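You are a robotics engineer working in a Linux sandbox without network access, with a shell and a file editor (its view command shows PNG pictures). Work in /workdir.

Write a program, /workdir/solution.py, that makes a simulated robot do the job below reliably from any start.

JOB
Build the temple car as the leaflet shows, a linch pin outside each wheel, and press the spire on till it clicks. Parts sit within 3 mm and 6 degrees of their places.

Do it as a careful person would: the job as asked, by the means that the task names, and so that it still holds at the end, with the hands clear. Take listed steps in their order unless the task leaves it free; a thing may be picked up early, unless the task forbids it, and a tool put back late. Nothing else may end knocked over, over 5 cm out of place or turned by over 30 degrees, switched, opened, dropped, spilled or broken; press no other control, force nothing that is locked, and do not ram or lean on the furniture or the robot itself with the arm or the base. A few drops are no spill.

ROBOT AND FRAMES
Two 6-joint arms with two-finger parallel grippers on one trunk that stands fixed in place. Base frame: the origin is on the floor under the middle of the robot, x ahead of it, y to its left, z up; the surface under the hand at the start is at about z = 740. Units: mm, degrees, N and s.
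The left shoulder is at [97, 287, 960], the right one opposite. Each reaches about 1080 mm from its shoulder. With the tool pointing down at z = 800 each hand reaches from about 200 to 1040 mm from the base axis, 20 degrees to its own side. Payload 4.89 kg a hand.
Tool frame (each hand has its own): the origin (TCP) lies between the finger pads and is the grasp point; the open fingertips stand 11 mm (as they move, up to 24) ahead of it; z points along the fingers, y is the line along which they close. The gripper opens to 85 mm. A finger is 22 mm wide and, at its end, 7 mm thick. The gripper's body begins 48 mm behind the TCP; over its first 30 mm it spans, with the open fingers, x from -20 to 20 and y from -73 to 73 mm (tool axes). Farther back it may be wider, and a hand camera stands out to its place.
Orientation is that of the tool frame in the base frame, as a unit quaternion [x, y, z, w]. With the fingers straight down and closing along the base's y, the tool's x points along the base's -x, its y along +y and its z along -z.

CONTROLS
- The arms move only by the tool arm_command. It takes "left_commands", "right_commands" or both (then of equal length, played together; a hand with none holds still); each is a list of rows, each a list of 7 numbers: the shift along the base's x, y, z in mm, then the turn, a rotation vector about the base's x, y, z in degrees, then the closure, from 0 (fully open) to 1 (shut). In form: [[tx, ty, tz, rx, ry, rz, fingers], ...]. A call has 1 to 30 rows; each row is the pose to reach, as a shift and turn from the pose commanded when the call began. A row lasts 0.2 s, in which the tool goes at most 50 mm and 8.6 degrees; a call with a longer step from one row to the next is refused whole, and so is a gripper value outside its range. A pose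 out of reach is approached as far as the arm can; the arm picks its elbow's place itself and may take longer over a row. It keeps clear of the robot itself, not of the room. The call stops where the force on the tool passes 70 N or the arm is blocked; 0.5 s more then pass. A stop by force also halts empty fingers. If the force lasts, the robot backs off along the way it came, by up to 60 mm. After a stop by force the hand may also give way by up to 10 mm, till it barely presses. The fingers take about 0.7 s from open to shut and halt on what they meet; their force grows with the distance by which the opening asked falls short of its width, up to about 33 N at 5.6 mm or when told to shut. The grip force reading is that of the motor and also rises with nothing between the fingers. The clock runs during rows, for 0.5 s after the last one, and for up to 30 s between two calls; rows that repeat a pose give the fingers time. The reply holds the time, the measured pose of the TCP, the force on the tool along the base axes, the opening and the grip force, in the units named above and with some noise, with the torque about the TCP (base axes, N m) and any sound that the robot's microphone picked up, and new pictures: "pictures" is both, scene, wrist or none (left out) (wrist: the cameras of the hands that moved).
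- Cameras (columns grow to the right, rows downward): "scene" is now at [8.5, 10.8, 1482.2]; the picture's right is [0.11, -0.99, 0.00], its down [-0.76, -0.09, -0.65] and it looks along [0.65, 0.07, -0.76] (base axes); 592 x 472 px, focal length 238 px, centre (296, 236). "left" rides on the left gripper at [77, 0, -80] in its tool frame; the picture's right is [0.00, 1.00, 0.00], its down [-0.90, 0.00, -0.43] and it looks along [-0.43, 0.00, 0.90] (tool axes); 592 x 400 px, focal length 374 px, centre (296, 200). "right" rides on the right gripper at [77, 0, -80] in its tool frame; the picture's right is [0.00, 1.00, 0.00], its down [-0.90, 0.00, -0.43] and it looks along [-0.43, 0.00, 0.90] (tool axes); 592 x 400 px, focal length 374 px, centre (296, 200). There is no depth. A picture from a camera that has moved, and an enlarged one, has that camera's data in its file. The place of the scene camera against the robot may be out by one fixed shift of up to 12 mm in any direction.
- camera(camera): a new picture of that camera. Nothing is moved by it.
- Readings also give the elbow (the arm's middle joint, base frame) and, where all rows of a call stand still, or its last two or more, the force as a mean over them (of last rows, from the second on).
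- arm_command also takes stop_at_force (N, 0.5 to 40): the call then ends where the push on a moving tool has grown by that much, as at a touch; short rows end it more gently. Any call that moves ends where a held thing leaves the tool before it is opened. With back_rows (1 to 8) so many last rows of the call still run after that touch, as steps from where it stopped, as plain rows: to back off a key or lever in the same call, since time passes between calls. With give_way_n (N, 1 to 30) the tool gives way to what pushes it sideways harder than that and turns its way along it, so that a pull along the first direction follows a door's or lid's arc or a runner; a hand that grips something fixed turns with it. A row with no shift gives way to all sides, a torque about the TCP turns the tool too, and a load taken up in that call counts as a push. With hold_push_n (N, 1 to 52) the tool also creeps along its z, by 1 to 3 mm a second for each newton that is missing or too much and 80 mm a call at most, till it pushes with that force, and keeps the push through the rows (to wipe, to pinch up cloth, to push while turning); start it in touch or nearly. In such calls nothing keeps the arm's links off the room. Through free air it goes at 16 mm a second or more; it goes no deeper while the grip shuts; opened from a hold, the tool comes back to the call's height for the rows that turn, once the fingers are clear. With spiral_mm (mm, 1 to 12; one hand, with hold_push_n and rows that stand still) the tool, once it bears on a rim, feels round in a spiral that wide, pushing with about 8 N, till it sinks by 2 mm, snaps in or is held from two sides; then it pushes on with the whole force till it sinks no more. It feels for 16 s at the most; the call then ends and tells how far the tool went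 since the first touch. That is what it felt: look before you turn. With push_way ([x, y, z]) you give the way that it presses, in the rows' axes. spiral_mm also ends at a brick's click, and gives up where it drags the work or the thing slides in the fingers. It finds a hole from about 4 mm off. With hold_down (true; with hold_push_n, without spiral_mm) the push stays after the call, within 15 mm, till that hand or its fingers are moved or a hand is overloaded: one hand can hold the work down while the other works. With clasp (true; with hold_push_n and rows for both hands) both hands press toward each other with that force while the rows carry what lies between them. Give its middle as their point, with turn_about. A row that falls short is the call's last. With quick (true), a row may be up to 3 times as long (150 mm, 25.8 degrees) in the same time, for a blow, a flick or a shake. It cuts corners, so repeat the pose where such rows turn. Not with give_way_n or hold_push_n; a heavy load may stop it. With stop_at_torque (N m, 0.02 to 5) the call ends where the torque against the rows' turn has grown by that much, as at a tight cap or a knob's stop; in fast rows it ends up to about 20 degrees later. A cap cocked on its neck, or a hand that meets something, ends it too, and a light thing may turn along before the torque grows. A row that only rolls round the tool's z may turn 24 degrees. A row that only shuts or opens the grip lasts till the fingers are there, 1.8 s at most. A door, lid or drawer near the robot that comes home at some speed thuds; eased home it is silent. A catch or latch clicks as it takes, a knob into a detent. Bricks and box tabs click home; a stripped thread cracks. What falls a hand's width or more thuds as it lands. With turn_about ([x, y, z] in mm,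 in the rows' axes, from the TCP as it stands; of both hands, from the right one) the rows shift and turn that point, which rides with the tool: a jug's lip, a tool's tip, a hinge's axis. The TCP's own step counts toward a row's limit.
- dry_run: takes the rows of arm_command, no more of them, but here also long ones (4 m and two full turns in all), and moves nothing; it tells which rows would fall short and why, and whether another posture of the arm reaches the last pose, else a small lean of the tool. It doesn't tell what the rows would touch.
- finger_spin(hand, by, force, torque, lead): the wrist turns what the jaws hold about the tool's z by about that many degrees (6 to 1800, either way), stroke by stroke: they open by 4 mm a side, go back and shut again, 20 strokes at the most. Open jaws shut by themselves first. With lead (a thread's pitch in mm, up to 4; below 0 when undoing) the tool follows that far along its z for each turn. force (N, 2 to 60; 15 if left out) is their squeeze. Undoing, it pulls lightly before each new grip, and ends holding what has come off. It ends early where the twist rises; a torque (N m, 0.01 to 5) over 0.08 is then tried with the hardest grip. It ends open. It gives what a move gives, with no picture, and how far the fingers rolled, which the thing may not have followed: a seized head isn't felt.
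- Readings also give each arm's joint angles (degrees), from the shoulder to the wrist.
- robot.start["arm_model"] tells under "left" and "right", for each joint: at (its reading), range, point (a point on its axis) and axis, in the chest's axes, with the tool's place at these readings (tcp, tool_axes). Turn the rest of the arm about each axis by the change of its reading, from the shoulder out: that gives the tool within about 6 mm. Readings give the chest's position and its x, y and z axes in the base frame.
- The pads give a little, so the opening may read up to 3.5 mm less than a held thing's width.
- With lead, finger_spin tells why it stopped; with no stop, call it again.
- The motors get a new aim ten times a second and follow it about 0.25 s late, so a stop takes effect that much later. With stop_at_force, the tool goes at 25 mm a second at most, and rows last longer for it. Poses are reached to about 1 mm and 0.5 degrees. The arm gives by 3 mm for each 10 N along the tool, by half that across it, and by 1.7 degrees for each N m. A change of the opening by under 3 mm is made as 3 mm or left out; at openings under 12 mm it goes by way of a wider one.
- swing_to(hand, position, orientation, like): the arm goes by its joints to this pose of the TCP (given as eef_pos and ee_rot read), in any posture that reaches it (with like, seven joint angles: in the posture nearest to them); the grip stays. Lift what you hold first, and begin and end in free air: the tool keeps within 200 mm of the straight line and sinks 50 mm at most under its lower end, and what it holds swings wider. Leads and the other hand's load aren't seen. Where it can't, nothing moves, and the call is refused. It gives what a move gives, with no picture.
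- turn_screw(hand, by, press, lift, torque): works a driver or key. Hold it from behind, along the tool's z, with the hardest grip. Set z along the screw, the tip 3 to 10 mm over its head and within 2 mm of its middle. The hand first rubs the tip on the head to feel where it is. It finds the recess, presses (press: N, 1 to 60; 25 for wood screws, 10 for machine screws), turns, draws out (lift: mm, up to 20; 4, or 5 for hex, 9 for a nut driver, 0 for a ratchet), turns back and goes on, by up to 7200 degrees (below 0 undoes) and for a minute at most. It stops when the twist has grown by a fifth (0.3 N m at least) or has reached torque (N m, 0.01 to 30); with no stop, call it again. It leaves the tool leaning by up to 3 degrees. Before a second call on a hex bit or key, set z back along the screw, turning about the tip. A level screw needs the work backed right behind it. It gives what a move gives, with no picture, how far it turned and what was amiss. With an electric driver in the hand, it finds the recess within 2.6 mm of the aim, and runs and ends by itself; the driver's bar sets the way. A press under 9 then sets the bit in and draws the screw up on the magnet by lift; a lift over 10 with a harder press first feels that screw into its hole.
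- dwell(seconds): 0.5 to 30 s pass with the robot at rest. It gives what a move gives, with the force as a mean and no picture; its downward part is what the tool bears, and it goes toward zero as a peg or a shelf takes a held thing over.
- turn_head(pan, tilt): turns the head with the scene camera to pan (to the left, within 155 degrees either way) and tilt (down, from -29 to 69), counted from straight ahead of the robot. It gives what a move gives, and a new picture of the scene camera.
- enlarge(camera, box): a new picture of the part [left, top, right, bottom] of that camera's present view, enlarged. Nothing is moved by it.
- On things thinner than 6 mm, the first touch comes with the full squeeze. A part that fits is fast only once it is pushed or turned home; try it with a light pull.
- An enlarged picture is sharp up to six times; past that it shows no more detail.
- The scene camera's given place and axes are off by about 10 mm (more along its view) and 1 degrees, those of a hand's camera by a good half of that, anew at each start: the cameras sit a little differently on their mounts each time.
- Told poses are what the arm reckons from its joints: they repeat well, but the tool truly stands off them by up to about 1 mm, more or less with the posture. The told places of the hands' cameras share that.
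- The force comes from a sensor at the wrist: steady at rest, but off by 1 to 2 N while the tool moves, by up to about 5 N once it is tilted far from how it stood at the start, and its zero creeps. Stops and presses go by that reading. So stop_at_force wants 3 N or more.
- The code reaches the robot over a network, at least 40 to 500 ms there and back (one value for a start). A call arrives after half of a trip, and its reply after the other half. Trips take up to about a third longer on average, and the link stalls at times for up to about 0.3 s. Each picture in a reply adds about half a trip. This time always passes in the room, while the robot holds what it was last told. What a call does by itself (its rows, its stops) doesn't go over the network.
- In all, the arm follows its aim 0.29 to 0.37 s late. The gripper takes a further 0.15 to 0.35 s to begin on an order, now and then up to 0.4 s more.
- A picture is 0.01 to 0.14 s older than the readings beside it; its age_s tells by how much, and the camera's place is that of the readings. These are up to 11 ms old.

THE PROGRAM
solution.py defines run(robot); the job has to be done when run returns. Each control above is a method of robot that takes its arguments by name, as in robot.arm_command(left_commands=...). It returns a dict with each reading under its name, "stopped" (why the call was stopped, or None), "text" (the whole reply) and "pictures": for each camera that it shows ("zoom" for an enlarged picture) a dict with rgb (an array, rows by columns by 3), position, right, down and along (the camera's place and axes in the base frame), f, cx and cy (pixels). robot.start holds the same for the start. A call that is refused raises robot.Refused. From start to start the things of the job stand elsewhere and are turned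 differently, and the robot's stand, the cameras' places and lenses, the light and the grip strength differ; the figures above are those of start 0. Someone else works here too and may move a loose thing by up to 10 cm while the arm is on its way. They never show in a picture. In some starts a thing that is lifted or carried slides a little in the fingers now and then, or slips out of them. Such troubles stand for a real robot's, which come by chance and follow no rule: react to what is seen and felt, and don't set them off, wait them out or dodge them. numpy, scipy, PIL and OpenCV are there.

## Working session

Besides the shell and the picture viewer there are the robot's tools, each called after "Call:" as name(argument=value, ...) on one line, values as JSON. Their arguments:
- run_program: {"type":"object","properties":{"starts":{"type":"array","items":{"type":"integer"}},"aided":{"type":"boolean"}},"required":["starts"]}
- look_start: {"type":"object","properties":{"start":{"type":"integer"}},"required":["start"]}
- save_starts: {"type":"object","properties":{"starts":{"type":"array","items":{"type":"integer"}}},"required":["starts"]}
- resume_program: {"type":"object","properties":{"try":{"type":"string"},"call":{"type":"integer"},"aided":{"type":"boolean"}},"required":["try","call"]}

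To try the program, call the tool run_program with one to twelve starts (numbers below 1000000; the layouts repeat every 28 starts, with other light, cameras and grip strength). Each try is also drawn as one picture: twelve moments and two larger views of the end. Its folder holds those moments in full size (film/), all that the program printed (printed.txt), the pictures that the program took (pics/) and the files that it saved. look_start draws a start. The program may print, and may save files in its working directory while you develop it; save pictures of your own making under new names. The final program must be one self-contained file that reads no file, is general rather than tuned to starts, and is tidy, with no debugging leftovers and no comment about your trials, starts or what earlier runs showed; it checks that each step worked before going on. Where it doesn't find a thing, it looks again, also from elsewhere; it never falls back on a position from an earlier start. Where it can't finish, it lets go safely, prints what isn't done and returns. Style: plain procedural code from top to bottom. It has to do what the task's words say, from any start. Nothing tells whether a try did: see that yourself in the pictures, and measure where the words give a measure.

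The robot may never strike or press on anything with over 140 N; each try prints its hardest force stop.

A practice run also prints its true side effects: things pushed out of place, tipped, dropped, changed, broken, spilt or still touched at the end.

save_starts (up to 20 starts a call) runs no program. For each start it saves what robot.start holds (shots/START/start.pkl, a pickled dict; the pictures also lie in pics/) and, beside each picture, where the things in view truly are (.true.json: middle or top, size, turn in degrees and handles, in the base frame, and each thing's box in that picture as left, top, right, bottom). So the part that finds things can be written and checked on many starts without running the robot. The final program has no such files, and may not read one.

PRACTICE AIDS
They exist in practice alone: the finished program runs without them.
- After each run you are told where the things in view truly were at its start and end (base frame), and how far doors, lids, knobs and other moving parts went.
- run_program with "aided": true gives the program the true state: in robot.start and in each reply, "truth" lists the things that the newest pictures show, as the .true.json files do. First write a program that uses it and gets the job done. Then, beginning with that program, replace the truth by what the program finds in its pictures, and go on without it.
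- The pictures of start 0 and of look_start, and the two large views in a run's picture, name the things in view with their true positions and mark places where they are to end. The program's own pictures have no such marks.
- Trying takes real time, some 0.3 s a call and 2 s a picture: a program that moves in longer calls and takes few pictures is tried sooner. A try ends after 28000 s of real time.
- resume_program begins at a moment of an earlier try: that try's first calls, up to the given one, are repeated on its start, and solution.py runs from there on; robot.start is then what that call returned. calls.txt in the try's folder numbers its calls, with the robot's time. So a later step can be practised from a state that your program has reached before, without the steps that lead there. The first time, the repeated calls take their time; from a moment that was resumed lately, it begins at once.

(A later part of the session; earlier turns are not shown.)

```bash
cd /workdir/dev; ls; wc -l src/*.py; cat build.py
```

```text
base0.py
base1.py
build.py
dims.py
dims2.py
ed.py
fake.py
lf.sh
lg.py
mkresume.py
sol.py
src
sumlog.sh
t1.py
t10.py
t11.py
t12.py
t13.py
t14.py
t15.py
t16.py
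t17.py
t18.py
t19.py
t2.py
t20.py
t21.py
t3.py
t4.py
t5.py
t6.py
t7.py
t8.py
t9.py
v.py
x_close.py
x_drop.py
x_gather.py
x_resume.py
x_run.py
x_survey.py
x_trace.py
    22 src/00_head.py
     3 src/05_trace.py
   230 src/10_geometry.py
   136 src/20_parts.py
   205 src/30_vision.py
   149 src/40_arms.py
   199 src/50_motion.py
   368 src/55_finding.py
   309 src/60_looking.py
   434 src/70_handling.py
   169 src/75_site.py
   363 src/80_mounting.py
   115 src/90_job.py
  2702 total
import sys,glob,os
def source(skip=()):
    fs=[f for f in sorted(glob.glob('/workdir/dev/src/*.py')) if os.path.basename(f)[:2] not in skip]
    return '\n\n'.join(open(f).read().strip('\n')+'\n' for f in fs)
if __name__=='__main__':
    s=source()
    for extra in sys.argv[1:]: s+='\n\n'+open(extra).read()
    open('/workdir/solution.py','w').write(s)
    print(len(s.splitlines()),'lines')
```

```bash
cd /workdir/dev; export OMP_NUM_THREADS=1; nproc; ls ../runs | tail -30; (timeout 500 python3 fake.py 018_start34 0.0 1 | tail -8) 
```

```text
1
018_start30
018_start31
018_start32
018_start33
018_start34
018_start35
018_start38
018_start39
018_start40
018_start41
019_start41
020_start56
020_start57
020_start58
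020_start59
020_start60
020_start61
020_start62
020_start63
020_start64
020_start65
020_start68
020_start69
021_start63
022_start65
023_start57
024_start62
025_start63
026_start57
027_start62
018_start34 1  234s robot 84 calls 16s cpu | move aside:wheel; TROUBLE:the fingers shut to 50 mm on the wheel; move aside:wheel; TROUBLE:the fingers shut to 50 mm on the wheel; slid:True; TROUBLE:the fingers shut to 50 mm on the wheel*4; move aside:wheel; TROUBLE:the fingers shut to 50 mm on the wheel; move aside:wheel; TROUBLE:the fingers shut to 50 mm on the wheel; TROUBLE:no wheel is to be seen on the table; Not done: wheel not mounted; wheel not mounted; wheel not mounted; wheel not mounted; pin 
```

```bash
cd /workdir/dev; cat src/00_head.py src/05_trace.py src/10_geometry.py src/20_parts.py
```

```text
"""Builds the toy temple car of the leaflet: wheels, linch pins, urn, pillars, canopy, roof tiers, spire."""

from itertools import product
from types import SimpleNamespace

import cv2
import numpy as np
from scipy import ndimage
from scipy.optimize import least_squares
from scipy.spatial import cKDTree
from scipy.spatial.transform import Rotation

X, Y, Z = np.eye(3)
RED, GREEN, GOLD, WOOD, CREAM, DARK, PLAIN, HOLE = range(8)


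class Bag(SimpleNamespace):
    """A record that equals only itself."""
    __eq__ = object.__eq__
    __ne__ = object.__ne__
    __hash__ = object.__hash__

import traceback
def TRACE(*a): pass
def KEEP(*a, **k): pass
# ---------------------------------------------------------------- poses

def unit(v):
    v = np.asarray(v, float)
    return v / np.linalg.norm(v)


def pose(R=None, p=(0, 0, 0)):
    T = np.eye(4)
    if R is not None:
        T[:3, :3] = R
    T[:3, 3] = p
    return T


def shift(x, y=None, z=None):
    return pose(None, x if y is None else (x, y, z))


def turn(axis, degrees):
    x, y, z = {'x': X, 'y': Y, 'z': Z}[axis] if isinstance(axis, str) else unit(axis)
    K = np.array([[0, -z, y], [z, 0, -x], [-y, x, 0]])
    a = np.radians(degrees)
    return pose(np.eye(3) + np.sin(a) * K + (1 - np.cos(a)) * K @ K)


def inverse(T):
    return pose(T[:3, :3].T, -T[:3, :3].T @ T[:3, 3])


def apply(T, points):
    return np.asarray(points, float) @ T[:3, :3].T + T[:3, 3]


def about(point, T):
    """The turn T, made about a point."""
    return shift(point) @ T @ shift(-np.asarray(point))


def rotation_vector(R):
    return Rotation.from_matrix(R[:3, :3]).as_rotvec()


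def rotation(vector):
    return pose(Rotation.from_rotvec(vector).as_matrix())


def angle(a, b):
    return np.degrees(np.arccos(np.clip(unit(a) @ unit(b), -1, 1)))


def swing(a, b):
    """The shortest turn that takes direction a to direction b."""
    axis = np.cross(a, b)
    if np.linalg.norm(axis) < 1e-9:
        axis = np.cross(a, X if abs(unit(a)[0]) < 0.9 else Y)
    return turn(axis, angle(a, b))


def heading(v):
    return np.degrees(np.arctan2(v[1], v[0]))


def wrap(degrees):
    return (degrees + 180) % 360 - 180


def downward(yaw, lean=0, roll=0):
    """Fingers down, the camera's side facing yaw; a lean above 0 raises the camera."""
    return turn('z', yaw) @ turn('x', 180) @ turn('y', lean) @ turn('x', roll)


# ---------------------------------------------------------------- solids

def lathe(*rows, place=None):
    """A turned solid from rows (radius, height, colour up to the next row)."""
    return Bag(T=np.eye(4) if place is None else place, line=np.array([r[:2] for r in rows], float),
               colours=np.array([r[2] for r in rows[:-1]]))


def block(x, y, z, colour):
    return np.array([x[0], y[0], z[0], x[1], y[1], z[1], colour], float)


def spot(centre, radius, colour):
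    """The mouth of an upright hole."""
    return np.array([*centre, radius, colour], float)


def solid(lathes=(), blocks=(), spots=()):
    shape = Bag(lathes=list(lathes), blocks=np.array(blocks).reshape(-1, 7),
                spots=np.array(spots).reshape(-1, 5))
    shape.skin = skin_points(shape, 2.5)
    shape.centre = (shape.skin.min(0) + shape.skin.max(0)) / 2
    shape.radius = np.linalg.norm(shape.skin - shape.centre, axis=1).max() + 0.5
    shape.creases = crease_points(shape)
    return shape


def ring(radius, z, spacing):
    a = np.linspace(0, 2 * np.pi, max(8, int(2 * np.pi * radius / spacing)), endpoint=False)
    return (np.c_[radius * np.cos(a), radius * np.sin(a), np.full(len(a), z)],
            np.c_[-np.sin(a), np.cos(a), np.zeros(len(a))])


def skin_points(shape, spacing):
    points = []
    for body in shape.lathes:
        for a, b in zip(body.line[:-1], body.line[1:]):
            for s in np.linspace(0, 1, int(np.linalg.norm(b - a) / spacing) + 1, endpoint=False):
                points.append(apply(body.T, ring(*(a + s * (b - a)), spacing)[0]))
        points.append(apply(body.T, ring(*body.line[-1], spacing)[0]))
    for b in shape.blocks:
        step = max(spacing, np.max(b[3:6] - b[:3]) / 80)
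        ticks = [np.linspace(b[k], b[k + 3], int((b[k + 3] - b[k]) / step) + 2) for k in range(3)]
        for k in range(3):
            face = [t[[0, -1]] if j == k else t for j, t in enumerate(ticks)]
            points.append(np.stack(np.meshgrid(*face), -1).reshape(-1, 3))
    return np.concatenate(points)


def crease_points(shape):
    """Points and tangents along all edges that stay in place as the view changes."""
    points, tangents = [], []
    for body in shape.lathes:
        for radius, z in body.line:
            if radius > 1:
                p, t = ring(radius, z, 1.0 + radius / 25)
                points.append(apply(body.T, p))
                tangents.append(t @ body.T[:3, :3].T)
    for b in shape.blocks:
        for k in range(3):
            length = b[k + 3] - b[k]
            along = np.arange(b[k] + 1.5, b[k + 3] - 1, 2 + length / 80)
            for i in (0, 3):
                for j in (0, 3):
                    p = np.zeros((len(along), 3))
                    p[:, k], p[:, (k + 1) % 3], p[:, (k + 2) % 3] = along, b[(k + 1) % 3 + i], b[(k + 2) % 3 + j]
                    points.append(p)
                    tangents.append(np.tile(np.eye(3)[k], (len(p), 1)))
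    for x, y, z, radius, _ in shape.spots:
        p, t = ring(radius, z, 1.2)
        eye = np.array([x, y, z + 1e4])
        rays = p + (x, y, 0) - eye
        rays /= np.linalg.norm(rays, axis=1, keepdims=True)
        points.append(eye + cast(shape, np.eye(4), eye, rays)[0][:, None] * rays)
        tangents.append(t)
    return np.concatenate(points), np.concatenate(tangents)


def outline_points(shape, eye):
    """Edge points and tangents: the creases, and the flanks of round faces as seen from the eye."""
    points, tangents = [shape.creases[0]], [shape.creases[1]]
    for body in shape.lathes:
        e = apply(inverse(body.T), eye)
        far, bearing = np.hypot(e[0], e[1]) + 1e-9, np.arctan2(e[1], e[0])
        for (r0, z0), (r1, z1) in zip(body.line[:-1], body.line[1:]):
            if abs(z1 - z0) < 0.3:
                continue
            cosine = (r0 - (r1 - r0) / (z1 - z0) * (z0 - e[2])) / far
            if abs(cosine) >= 1:
                continue
            count = max(1, round(np.hypot(r1 - r0, z1 - z0) / 1.2))
            s = (np.arange(count)[:, None] + 0.5) / count
            for a in (bearing + np.arccos(cosine), bearing - np.arccos(cosine)):
                p0 = np.array([r0 * np.cos(a), r0 * np.sin(a), z0])
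                p1 = np.array([r1 * np.cos(a), r1 * np.sin(a), z1])
                points.append(apply(body.T, p0 + s * (p1 - p0)))
                tangents.append(np.tile(body.T[:3, :3] @ unit(p1 - p0), (count, 1)))
    return np.concatenate(points), np.concatenate(tangents)


def cast_lathe(body, eye, rays):
    to_local = inverse(body.T)
    o, d = apply(to_local, eye), rays @ to_local[:3, :3].T
    start = -(d @ o)
    o = o + start[:, None] * d
    (r0, z0), (r1, z1) = body.line[:-1].T, body.line[1:].T
    z1 = np.where(np.abs(z1 - z0) < 1e-3, z0 + 1e-3, z1)
    slope = (r1 - r0) / (z1 - z0)
    a, b = r0 + slope * (o[:, 2:] - z0), slope * d[:, 2:]
    A = (d[:, :2] ** 2).sum(1)[:, None] - b * b
    B = (o[:, :2] * d[:, :2]).sum(1)[:, None] - a * b
    C = (o[:, :2] ** 2).sum(1)[:, None] - a * a
    best = np.full(a.shape, np.inf)
    with np.errstate(invalid='ignore', divide='ignore'):
        root = np.sqrt(B * B - A * C)
        for t in ((-B - root) / A, (-B + root) / A):
            z = o[:, 2:] + t * d[:, 2:]
            best = np.where(((z - z0) * (z - z1) <= 0) & (t < best), t, best)
    return best.min(1) + start, body.colours[best.argmin(1)]


def cast_blocks(blocks, eye, rays):
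    d = np.where(np.abs(rays) < 1e-9, 1e-9, rays)[:, None]
    t0, t1 = (blocks[:, :3] - eye) / d, (blocks[:, 3:6] - eye) / d
    enter, leave = np.minimum(t0, t1).max(2), np.maximum(t0, t1).min(2)
    t = np.where((enter <= leave) & (enter > 0), enter, np.inf)
    return t.min(1), blocks[t.argmin(1), 6].astype(int)


def cast(shape, T, eye, rays):
    """Distance to the shape at pose T along each unit ray, and the colour that the ray meets."""
    eye, rays = apply(inverse(T), eye), rays @ T[:3, :3]
    depth, colour = np.full(len(rays), np.inf), np.full(len(rays), PLAIN)
    to_centre = shape.centre - eye
    along = rays @ to_centre
    near = np.flatnonzero((to_centre @ to_centre - along ** 2 < shape.radius ** 2) & (along > -shape.radius))
    if not len(near):
        return depth, colour
    hits = [cast_lathe(body, eye, rays[near]) for body in shape.lathes]
    if len(shape.blocks):
        hits.append(cast_blocks(shape.blocks, eye, rays[near]))
    for t, c in hits:
        first = (t < depth[near]) & (t > 0)
        depth[near[first]], colour[near[first]] = t[first], c[first]
    met = np.flatnonzero(np.isfinite(depth))
    p = eye + depth[met, None] * rays[met]
    for x, y, z, radius, c in shape.spots:
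        colour[met[(np.hypot(p[:, 0] - x, p[:, 1] - y) < radius) & (np.abs(p[:, 2] - z) < 0.9)]] = c
    return depth, colour


def cast_all(things, eye, rays):
    depth, colour = np.full(len(rays), np.inf), np.full(len(rays), PLAIN)
    for thing in things:
        t, c = cast(thing.shape, thing.T, eye, rays)
        first = t < depth
        depth[first], colour[first] = t[first], c[first]
    return depth, colour
# ---------------------------------------------------------------- the kit, in mm, each part standing on z = 0

DECK = 78.0
SIDE = 45.0
AXLE_HEIGHT, AXLE_OFFSET, AXLE_END, PIN_PLACE = 32.3, 46.0, 88.0, 75.6
POST = 31.0
PEG = 10.0
DRUM, TIER, MAST = 26.0, 24.0, 110.3
LEAFLET_LEAN = 31.0
CORNERS = [(1, 1), (1, -1), (-1, 1), (-1, -1)]


def tier_shape(rim, band, collar, colour):
    return solid([lathe((5.8, 0, colour), (rim, 0, CREAM), (rim, 3, CREAM), (band, 4.6, colour),
                        (collar, 13.4, colour), (collar, 17.2, CREAM), (collar, 20.3, colour),
                        (collar, TIER, colour), (5.8, TIER, HOLE), (5.8, 0, HOLE))])


def kit_shapes():
    axle = [(0, -AXLE_END, WOOD), (5, -AXLE_END, WOOD), (7, 2.5 - AXLE_END, WOOD),
            (7, AXLE_END - 2.5, WOOD), (5, AXLE_END, WOOD), (0, AXLE_END, WOOD)]
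    wide = (-SIDE, SIDE)
    return {
        'body': solid(
            [lathe(*axle, place=shift(0, s * AXLE_OFFSET, AXLE_HEIGHT) @ turn('y', 90)) for s in (1, -1)],
            [block(wide, (-81, 81), (66, DECK), RED), block(wide, (-74, 74), (54.5, 66), GOLD),
             block(wide, (-67, 67), (42.5, 54.5), GREEN), block(wide, (-60, 60), (18, 42.5), DARK),
             block((-40, 40), (-55, 55), (0, 18), DARK)],
            [spot((a * POST, b * POST, DECK), 5, HOLE) for a, b in CORNERS] + [spot((0, 0, DECK), 12.5, HOLE)]
            + [spot((a * PIN_PLACE, b * AXLE_OFFSET, AXLE_HEIGHT + 6.7), 3, HOLE) for a, b in CORNERS]),
        'wheel': solid([lathe(
            (7.6, -10, CREAM), (9, -11, GOLD), (11, -10, GOLD), (11, -6, GREEN), (16, -6, GOLD), (23, -6, RED),
            (28, -6, RED), (29, -5, RED), (29, 5, RED), (28, 6, RED), (23, 6, GOLD), (16, 6, GREEN),
            (11, 6, GOLD), (11, 10, GOLD), (9, 11, CREAM), (7.6, 10, HOLE), (7.6, -10, HOLE))]),
        'pin': solid([lathe((0, 0, WOOD), (1.2, 0, WOOD), (2.4, 3, WOOD), (2.4, 19, GREEN), (5, 19, GREEN),
                            (6, 20, GREEN), (6, 32, GREEN), (4, 35, GREEN), (0, 35, GREEN))]),
        'urn': solid([lathe((0, 0, GOLD), (9.5, 0, GOLD), (11.7, 2, GOLD), (11.7, 12, GOLD), (10, 13, GOLD), (13.5, 17, GOLD),
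                            (16, 24, GOLD), (14, 31, GOLD), (7, 36, GOLD), (11, 39, GOLD), (6, 41, GOLD),
                            (7, 44, GOLD), (1, 51, GOLD), (0, 51, GOLD))]),
        'pillar': solid([lathe(
            (0, 0, CREAM), (3, 0, CREAM), (4.5, 2, CREAM), (4.5, 10, GOLD), (8, 10, GOLD), (8, 16, GOLD),
            (6, 18.5, GOLD), (7.8, 22.3, GREEN), (6.2, 26.5, GREEN), (6.6, 38.2, GOLD), (7.8, 41.2, RED),
            (7.8, 49.2, GOLD), (6.6, 52.2, GREEN), (6.2, 63.5, GREEN), (7.8, 67.7, GOLD), (6, 71.5, GOLD),
            (8, 74, GOLD), (8, 80, RED), (4.5, 80, CREAM), (4.5, 88, CREAM), (3, 90, CREAM), (0, 90, CREAM))]),
        'canopy': solid(
            [lathe((25, 10, RED), (25, DRUM, RED), (5, DRUM, WOOD), (5, MAST - 3, WOOD), (3, MAST, WOOD),
                   (0, MAST, WOOD))],
            [block((-47, 47), (-47, 47), (0, 10), GOLD)],
            [spot((a * POST, b * POST, 10), 5.6, HOLE) for a, b in CORNERS]),
        'green tier': tier_shape(46, 42, 26, GREEN),
        'red tier': tier_shape(37, 33.5, 20, RED),
        'yellow tier': tier_shape(28, 25, 14, GOLD),
        'spire': solid([lathe((0, 12, HOLE), (5.2, 12, HOLE), (5.2, 2, GOLD), (7, 0, GOLD), (11, 0, GOLD),
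                              (11, 14, GOLD), (8, 14, GOLD), (12, 19, GOLD), (11.5, 24, GOLD), (4, 29, GOLD),
                              (7, 32, GOLD), (3, 35.7, GOLD), (0.5, 46, GOLD), (0, 46, GOLD))]),
        'pillar rack': solid([], [block((-45, 45), (-13, 13), (0, 12), WOOD)]),
        'pin rack': solid([], [block((-38, 38), (-12, 12), (0, 21), WOOD)],
                          [spot((s * 25.5, 0, 21), 3, HOLE) for s in (1, -1)]),
        'wheel rack': solid([], [block((-21, 21), (7, 13), (0, 8), WOOD), block((-21, 21), (-13, -7), (0, 8), WOOD),
                                 block((20, 26), (-7, 7), (0, 5), WOOD), block((-26, -20), (-7, 7), (0, 5), WOOD)]),
        'leaflet': solid([], [block((0, 2), (-215, 215), (0, 305), CREAM)]),
    }


SHAPES = kit_shapes()

RACKS = ('pillar rack', 'pin rack', 'wheel rack')

# How each thing can rest on the table: the tilt of its z, and the range of turns in which it looks different.
RESTS = {'body': [(0, 180)], 'wheel': [(90, 180), (0, 0)], 'pin': [(90, 360)], 'urn': [(0, 0), (80.5, 360)],
         'pillar': [(0, 0), (90, 360)], 'canopy': [(0, 90)], 'green tier': [(0, 0)], 'red tier': [(0, 0)],
         'yellow tier': [(0, 0)], 'spire': [(85, 360), (0, 0)],
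         'pillar rack': [(0, 180)], 'pin rack': [(0, 180)], 'wheel rack': [(0, 180)]}

# How things may also lie after a fall.
UPSETS = {'pin': [(180, 0)], 'canopy': [(113.5, 360)], 'green tier': [(180, 0)], 'red tier': [(180, 0)],
          'yellow tier': [(180, 0)]}


def grip(use, way, height, width, depth, offset=0):
    """A way to hold a part: at a height on its z, the fingertips `depth` past that place."""
    axes = {'top': turn('x', 180), 'bottom': np.eye(4), 'side': turn('y', -90), 'other side': turn('y', 90),
            'ends': turn('y', 90) @ turn('z', 90), 'other ends': turn('y', 90) @ turn('z', -90)}[way]
    return Bag(use=use, frame=shift(0, 0, height) @ axes, offset=offset, width=width, depth=depth, slant=37)


def rim_grip(width):
    """The way to hold a tier that lies upside down: aslant across its rim, so that the other hand can turn it over."""
    return Bag(use='give', frame=shift(0, 0, 1.5) @ turn('y', 55), offset=0, width=width, depth=8, slant=60)


def contact(held, lean):
    """The tool's axes, at the middle of the pads' touch, for a grip that leans by this much."""
    return held.frame @ turn('y', lean) @ shift(held.offset, 0, 0)


def side_grips(use, heights, width, depth):
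    return [grip(use, way, height, width, depth) for height in heights for way in ('side', 'other side')]


def end_grips(length, depth):
    return [grip('spare', way, length / 2, length, depth, offset)
            for offset in (0, 7, -7) for way in ('ends', 'other ends')]


# The first grip is the one for mounting; 'give' grips leave room for it; 'spare' ones only move the part.
GRIPS = {
    'wheel': [grip('mount', 'side', 0, 57.5, 8, 6.5), grip('give', 'top', 0, 57.5, 7),
              *side_grips('spare', (0, 10), 57.5, 5), grip('spare', 'ends', 0, 12, -13)],
    'pin': [grip('mount', 'top', 29, 12, 5.5, 4), *side_grips('give', (5,), 4.8, 6),
            *side_grips('spare', (33, 39), 12, 6), *side_grips('spare', (-2, -5), 4.8, 6), *end_grips(35, 6),
            grip('spare', 'bottom', 7, 4.8, 6)],
    'urn': [grip('mount', 'top', 24, 31.5, 7), *side_grips('give', (-1,), 23.4, 8),
            *side_grips('spare', (24, 31), 31.5, 8)],
    'pillar': [grip('mount', 'top', 73, 15.8, 8), *side_grips('give', (33, 16), 15.8, 7),
               *side_grips('spare', (57, 74), 15.8, 7)],
    'canopy': [grip('mount', 'top', 82, 10, 12), *side_grips('spare', (55,), 10, 9)],
    'green tier': [grip('mount', 'top', 20, 52, 5)],
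    'red tier': [grip('mount', 'top', 20, 40, 5), rim_grip(74)],
    'yellow tier': [grip('mount', 'top', 20, 28, 5), rim_grip(56)],
    'spire': [grip('mount', 'top', 21, 24, 5), *side_grips('give', (0,), 22, 8), *side_grips('spare', (-6,), 22, 8),
              *side_grips('spare', (22, 29), 24, 8), *end_grips(46, 8)],
}


def leaflet_steps():
    """The places on the body in the leaflet's order; each part goes in against its own z, for `stroke` mm."""
    roof = DECK + 70
    places = [('wheel', shift(a * 56.5, b * AXLE_OFFSET, AXLE_HEIGHT) @ turn('y', 90 * a), 42.5) for a, b in CORNERS]
    places += [('pin', shift(a * PIN_PLACE, b * AXLE_OFFSET, AXLE_HEIGHT - 12), 19) for a, b in CORNERS]
    places += [('urn', shift(0, 0, DECK - 12), 12)]
    places += [('pillar', shift(a * POST, b * POST, DECK - PEG), PEG) for a, b in CORNERS]
    places += [('canopy', shift(0, 0, roof), PEG)]
    places += [(name, shift(0, 0, roof + DRUM + k * TIER), MAST - DRUM - k * TIER)
               for k, name in enumerate(('green tier', 'red tier', 'yellow tier', 'spire'))]
    return [Bag(name=name, seat=seat, stroke=stroke, part=None, seen=False, felt=False) for name, seat, stroke in places]
```

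```bash
cd /workdir/dev; cat src/40_arms.py src/50_motion.py
```

```text
# ---------------------------------------------------------------- the arms' reach and the room that they take

HANDS = ('left', 'right')
SHOULDER = np.array([60.0, 420.0, 960.0])
UPPER_ARM, FOREARM, WRIST_OFFSET, WRIST_LINK, TOOL_LENGTH = 425.0, 392.2, 133.5, 100.0, 242.0
JOINT_LOW = np.array([-120, -70, 14, -20, 25, -171])
JOINT_HIGH = np.array([120, 100, 155, 205, 155, 171])
MIRROR = np.diag([1.0, -1.0, 1.0, 1.0])
REACH, FULL_OPENING = 1080.0, 85.2
CAMERA = shift(77, 0, -80) @ turn('y', -25.46) @ turn('z', 90)


def other(hand):
    return 'right' if hand == 'left' else 'left'


def side(hand):
    return 1 if hand == 'left' else -1


def shoulder(hand):
    return SHOULDER * (1, side(hand), 1)


def solve_arm(hand, T):
    """Joint angles and the points from elbow to wrist for a tool pose, or None out of reach."""
    if hand == 'right':
        T = MIRROR @ T @ MIRROR
    x, z = T[:3, 0], T[:3, 2]
    wrist = T[:3, 3] - TOOL_LENGTH * z - SHOULDER
    radius = np.hypot(wrist[0], wrist[1])
    if radius < 2 * WRIST_OFFSET:
        return None
    bearing = np.arctan2(wrist[1], wrist[0]) + np.arcsin(WRIST_OFFSET / radius)
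    out, across = np.array([np.cos(bearing), np.sin(bearing), 0]), np.array([-np.sin(bearing), np.cos(bearing), 0])
    if abs(z @ across) > 0.99:
        return None
    link = unit(np.array([-z[2] * across[1], z[2] * across[0], z[0] * across[1] - z[1] * across[0]]))
    knee = wrist - WRIST_LINK * link
    far, high = knee @ out, knee[2]
    cosine = (far ** 2 + high ** 2 - UPPER_ARM ** 2 - FOREARM ** 2) / (2 * UPPER_ARM * FOREARM)
    if abs(cosine) > 1.1:
        return None
    bend = np.arccos(np.clip(cosine, -1, 1))
    lift = np.arctan2(far, high) - np.arctan2(FOREARM * np.sin(bend), UPPER_ARM + FOREARM * cosine)
    joints = np.degrees([-bearing, lift, bend, lift + bend + np.pi / 2 - np.arctan2(link @ out, link[2]),
                         np.pi / 2 + np.arcsin(z @ across), np.arctan2(-link @ T[:3, 1], -link @ x)])
    elbow = UPPER_ARM * (np.sin(lift) * out + np.cos(lift) * Z)
    points = SHOULDER + np.array([elbow, knee + WRIST_OFFSET * across, knee, wrist, wrist + 70 * z])
    return Bag(joints=joints, points=points * (1, side(hand), 1))


def reaches(hand, T, spare=0):
    arm = solve_arm(hand, T)
    return arm is not None and (arm.joints > JOINT_LOW + spare).all() and (arm.joints < JOINT_HIGH - spare).all()


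def tool_axes(hand, joints):
    """The tool's orientation at these joint angles."""
    q = joints
    T = turn('z', -q[0]) @ turn('y', q[1] + q[2] - q[3]) @ turn('x', q[4] - 90) @ turn('z', q[5]) @ downward(180)
    return (T if hand == 'left' else MIRROR @ T @ MIRROR)[:3, :3]


def fingertip(width):
    """How far the fingertips stand ahead of the TCP at an opening."""
    return float(np.interp(width, [0, 12, 30, 42, 57, 72, 85], [24, 24.4, 23.7, 22.3, 19.6, 15.7, 11.2]))


def finger_blocks(width, opening=None):
    """The fingers in tool axes, over their whole stroke from `width` to `opening`."""
    inner, outer = width / 2, (opening or width) / 2
    front, back = fingertip(width), fingertip(opening or width)
    blocks = []
    for s in (1, -1):
        blocks += [block((-11, 11), sorted((s * inner, s * (outer + 7))), (back - 38, front), DARK),
                   block((-8, 8), sorted((s * (inner + 6), s * (outer + 13.5))), (back - 45, front - 6), DARK),
                   block((-14.5, 14.5), sorted((s * inner, s * (outer + 14))), (back - 59, front - 38), DARK),
                   block((-13, 13), sorted((s * inner, s * (outer + 33))), (back - 59, front - 44), DARK)]
    return np.array(blocks)


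def hand_blocks(width, opening=None):
    linkage = 67 + (opening or width) / 9
    return np.r_[finger_blocks(width, opening), [
        block((-20, 20), (-linkage, linkage), (-100, -48), DARK),
        block((-20, 20), (6, linkage), (-48, fingertip(width) - 58), DARK),
        block((-20, 20), (-linkage, -6), (-48, fingertip(width) - 58), DARK),
        block((-39, 39), (-39, 39), (-200, -98), DARK),
        block((-58, -30), (-20, 20), (-126, -83), DARK),
        block((38, 100), (-19, 19), (-130, -81), DARK)]]


def block_corners(blocks):
    return blocks[:, [[i, j, k] for i in (0, 3) for j in (1, 4) for k in (2, 5)]].reshape(-1, 3)


def block_gaps(blocks, points):
    """How far each point is from the blocks, up to 40 mm; all in the same axes."""
    gaps = np.full(len(points), 40.0)
    near = ((points > blocks[:, :3].min(0) - 40) & (points < blocks[:, 3:6].max(0) + 40)).all(1)
    p = points[near][:, None]
    d = np.maximum(np.maximum(blocks[:, :3] - p, p - blocks[:, 3:6]), 0)
    gaps[near] = np.minimum(40, np.sqrt(np.einsum('ijk,ijk->ij', d, d).min(1)))
    return gaps


def block_gap(blocks, points):
    return float(block_gaps(blocks, points).min(initial=40))


def swept(blocks, way):
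    """The room that blocks take while they move along a way."""
    return blocks + np.r_[np.minimum(way, 0), np.maximum(way, 0), 0]


def arm_gap(hand, T, points):
    """The least distance of forearm and wrist from the table and from points."""
    arm = solve_arm(hand, T)
    if arm is None:
        return -100.0
    gap = arm.points[:, 2].min() - S.table.z
    points = points[points[:, 2] > arm.points[:, 2].min() - 110]
    for a, b in zip(arm.points[:-1], arm.points[1:]):
        if len(points):
            s = np.clip((points - a) @ (b - a) / ((b - a) @ (b - a)), 0, 1)
            gap = min(gap, np.linalg.norm(points - a - s[:, None] * (b - a), axis=1).min())
    return gap - 62


def cloud(things, near=None, within=330):
    """Surface points of the things, as far as they lie near a place."""
    points = np.concatenate([apply(t.T, t.shape.skin) for t in things] + [np.zeros((0, 3))])
    return points if near is None else points[np.linalg.norm(points - near, axis=1) < within]


def hand_cloud(hand, T, width):
    """Points on a hand and its wrist, as an obstacle for the other one."""
    points = apply(T, skin_points(Bag(lathes=[], blocks=hand_blocks(width)), 4))
    joints = solve_arm(hand, T).points
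    ball = np.array([(i, j, k) for i in (-1, 0, 1) for j in (-1, 0, 1) for k in (-1, 0, 1) if i or j or k], float)
    ball *= 45 / np.linalg.norm(ball, axis=1, keepdims=True)
    along = np.concatenate([np.linspace(a, b, 8) for a, b in zip(joints[:-1], joints[1:])])
    return np.r_[points, (along[:, None] + ball).reshape(-1, 3)]


def thinned(points, cell=7.0):
    keys = np.floor(points / cell).astype(np.int64) @ np.array([1, 1 << 12, 1 << 24])
    return points[np.unique(keys, return_index=True)[1]]
# ---------------------------------------------------------------- moving

S = Bag()


class Trouble(Exception):
    """A step did not go as planned."""


def note(reply):
    S.readings.update(reply)
    heard = str(reply.get('heard', ''))
    S.clicked = 'pop' not in heard and (S.clicked or 'snap' in heard or 'click' in heard)
    return reply


def tool(hand):
    return pose(Rotation.from_quat(S.readings[hand + '_ee_rot']).as_matrix(), S.readings[hand + '_eef_pos'])


def width_of(hand):
    return S.readings[hand + '_grip_width']


def force_on(hand):
    return np.array(S.readings[hand + '_ft_force'], float)


def between(A, B, share):
    T = rotation(share * rotation_vector(B @ inverse(A))) @ A
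    T[:3, 3] = A[:3, 3] + share * (B[:3, 3] - A[:3, 3])
    return T


def distance(A, B):
    return float(np.linalg.norm(A[:3, 3] - B[:3, 3]))


def turned(A, B):
    return float(np.degrees(np.linalg.norm(rotation_vector(B @ inverse(A)))))


def straight(A, B, step=44):
    count = int(np.ceil(max(distance(A, B) / step, turned(A, B) / min(7.5, step), 1e-6)))
    return [between(A, B, (k + 1) / count) for k in range(count)]


def by_joints(hand, A, B, step=44):
    """A straight way for the TCP, on which the wrist turns the way round that its joints allow."""
    a, b = solve_arm(hand, A), solve_arm(hand, B)
    if a is None or b is None:
        return straight(A, B, step)

    def at(share):
        return pose(tool_axes(hand, a.joints + share * (b.joints - a.joints)),
                    A[:3, 3] + share * (B[:3, 3] - A[:3, 3]))

    rate = 8 * max(turned(at(k / 8), at((k + 1) / 8)) for k in range(8))
    count = int(np.ceil(max(distance(A, B), rate * 5.9, 1e-6) / step))
    return [at((k + 1) / count) for k in range(count)]


def play(ways, settle=2, **options):
    """Plays a list of tool poses for each given hand, in as many calls as that takes."""
    length = max(len(way) for way in ways.values()) + settle
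    ways = {hand: way + way[-1:] * (length - len(way)) for hand, way in ways.items()}
    done = 0
    while done < length:
        end = done + 1
        while end < min(length, done + 30) and all(turned(S.aim[h], way[end]) < 160 for h, way in ways.items()):
            end += 1
        commands = {hand + '_commands': [
            [*map(float, T[:3, 3] - S.aim[hand][:3, 3]),
             *map(float, np.degrees(rotation_vector(T @ inverse(S.aim[hand])))), max(0.0, 1 - S.opening[hand] / FULL_OPENING)]
            for T in way[done:end]] for hand, way in ways.items()}
        reply = note(S.robot.arm_command(**commands, **options))
        for hand, way in ways.items():
            trust = 1.0 if reply['stopped'] or distance(way[end - 1], tool(hand)) > 4 else 0.4 * (end == length)
            S.aim[hand] = between(way[end - 1], tool(hand), trust)
        for hand in HANDS:
            if S.held[hand]:
                S.held[hand].T = tool(hand) @ S.held[hand].hold
        if reply['stopped']:
            break
        done = end
    return reply


def follow(ways, settle=2):
    """Plays ways through free air, where nothing should stop the hands."""
    stopped = play(ways, settle)['stopped']
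    if stopped:
        raise Trouble(stopped)


def glide(hand, T, step=20, settle=2):
    follow({hand: straight(S.aim[hand], T, step)}, settle)


def feel(hand, stops, force, step=5):
    """Goes straight from stop to stop unless it meets something. Tells whether it did."""
    way = [T for A, B in zip([S.aim[hand]] + stops, stops) for T in straight(A, B, step)]
    return bool(play({hand: way}, 1, stop_at_force=force)['stopped'])


def set_fingers(hand, opening):
    S.opening[hand] = float(np.clip(opening, 0, FULL_OPENING))
    play({hand: [S.aim[hand]]}, 1)


def surroundings(hand, without=()):
    """Points on all that this hand has to keep clear of."""
    things = [t for t in S.things if t is not S.held[hand] and t not in without]
    return np.r_[cloud(things), hand_cloud(other(hand), tool(other(hand)), width_of(other(hand)))]


def load_blocks(hold, shape):
    """The room that a held thing takes, in tool axes, as slices across the fingers."""
    points = apply(hold, shape.skin)
    cuts = np.linspace(points[:, 1].min(), points[:, 1].max(), 8)
    slices = [points[(points[:, 1] > a - 1.3) & (points[:, 1] < b + 1.3)] for a, b in zip(cuts[:-1], cuts[1:])]
    return np.array([[*p.min(0), *p.max(0), DARK] for p in slices if len(p)])


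def room(hand, T, blocks, points):
    """How far the hand, with these blocks, and its arm stay from the points and the table."""
    return min(block_gap(blocks, apply(inverse(T), points)), arm_gap(hand, T, points) + 10,
               apply(T, block_corners(blocks))[:, 2].min() - S.table.z + 4)


def blocks_of(hand):
    held = S.held[hand]
    if held:
        return np.r_[hand_blocks(width_of(hand)), load_blocks(held.hold, held.shape)]
    return hand_blocks(*sorted((width_of(hand), S.opening[hand])))


def raised(hand, T, z):
    """The pose straight above T at this height, or as high as the arm reaches."""
    poses = (shift(0, 0, rise) @ T for rise in np.arange(z - T[2, 3], 0, -10))
    return next((P for P in poses if reaches(hand, P, -2)), T)


def route(hand, goal):
    """The lowest clear way to a pose: straight, or up, across and down. It is slow where room is short."""
    start, blocks, points = S.aim[hand], blocks_of(hand), thinned(surroundings(hand), 5)
    ends = []
    for T in (start, goal):
        gaps = [room(hand, shift(0, 0, up) @ T, blocks, points) for up in (0, 10, 20, 40)]
        gap = min(gaps) if min(gaps) > 1.2 else gaps[0]
        ends.append((T, min(0.6 * gap, gap - 1)))

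    def leg(A, B):
        way, owed, before = [], 0, A
        for T in by_joints(hand, A, B, 10.9):
            gap = room(hand, T, blocks, points) if reaches(hand, T, -4) else -100
            if gap < min(24, *(least + np.hypot(*(T - end)[:2, 3]) / 3 for end, least in ends)):
                return None
            care = 1 if gap > 25 else 2 if gap > 10 else 4
            owed += care
            if owed > 4:
                way.append(before)
                owed = care
            before = T
        return way + [B]

    way = leg(start, goal)
    if way:
        return way
    heights = np.arange(min(start[2, 3], goal[2, 3]) + 25, S.table.z + 480, 25)
    offsets, cautions = ((0, 0), (70, 0), (0, 70), (140, 70)), (True, False) if S.held[hand] else (False,)
    for over_table, (back, ahead), z, pull in product(cautions, offsets, heights, (0, 60, 140)):
        first, last = start @ shift(0, 0, -back), goal @ shift(0, 0, -ahead)
        A, B = (raised(hand, T, z) for T in (first, last))
        C, D = (raised(hand, shift(pull * unit((shoulder(hand) - T[:3, 3]) * (1, 1, 0))) @ T, z) for T in (A, B))
        if over_table and pull and not on_table(np.array([C[:3, 3], D[:3, 3]]), 30).all():
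            continue
        stops, way = [start, first, A, C, D, B, last, goal], []
        for P, Q in zip(stops[:-1], stops[1:]):
            steps = leg(P, Q) if distance(P, Q) + turned(P, Q) > 0.5 else []
            if steps is None:
                break
            way += steps + steps[-1:]
        else:
            return way[:-1]
    raise Trouble('no clear way for the %s hand' % hand)


def rest_pose(hand):
    return shift(430, side(hand) * 560, S.table.z + 270) @ downward(180)


def travel(hand, goal, opening=None, alone=True):
    """Takes a hand through free air to a pose; the other one first gets out of the way."""
    if alone and distance(S.aim[other(hand)], rest_pose(other(hand))) > 10:
        travel(other(hand), rest_pose(other(hand)), alone=False)
    if opening is not None:
        S.opening[hand] = float(min(opening, FULL_OPENING))
    follow({hand: route(hand, goal)})
```

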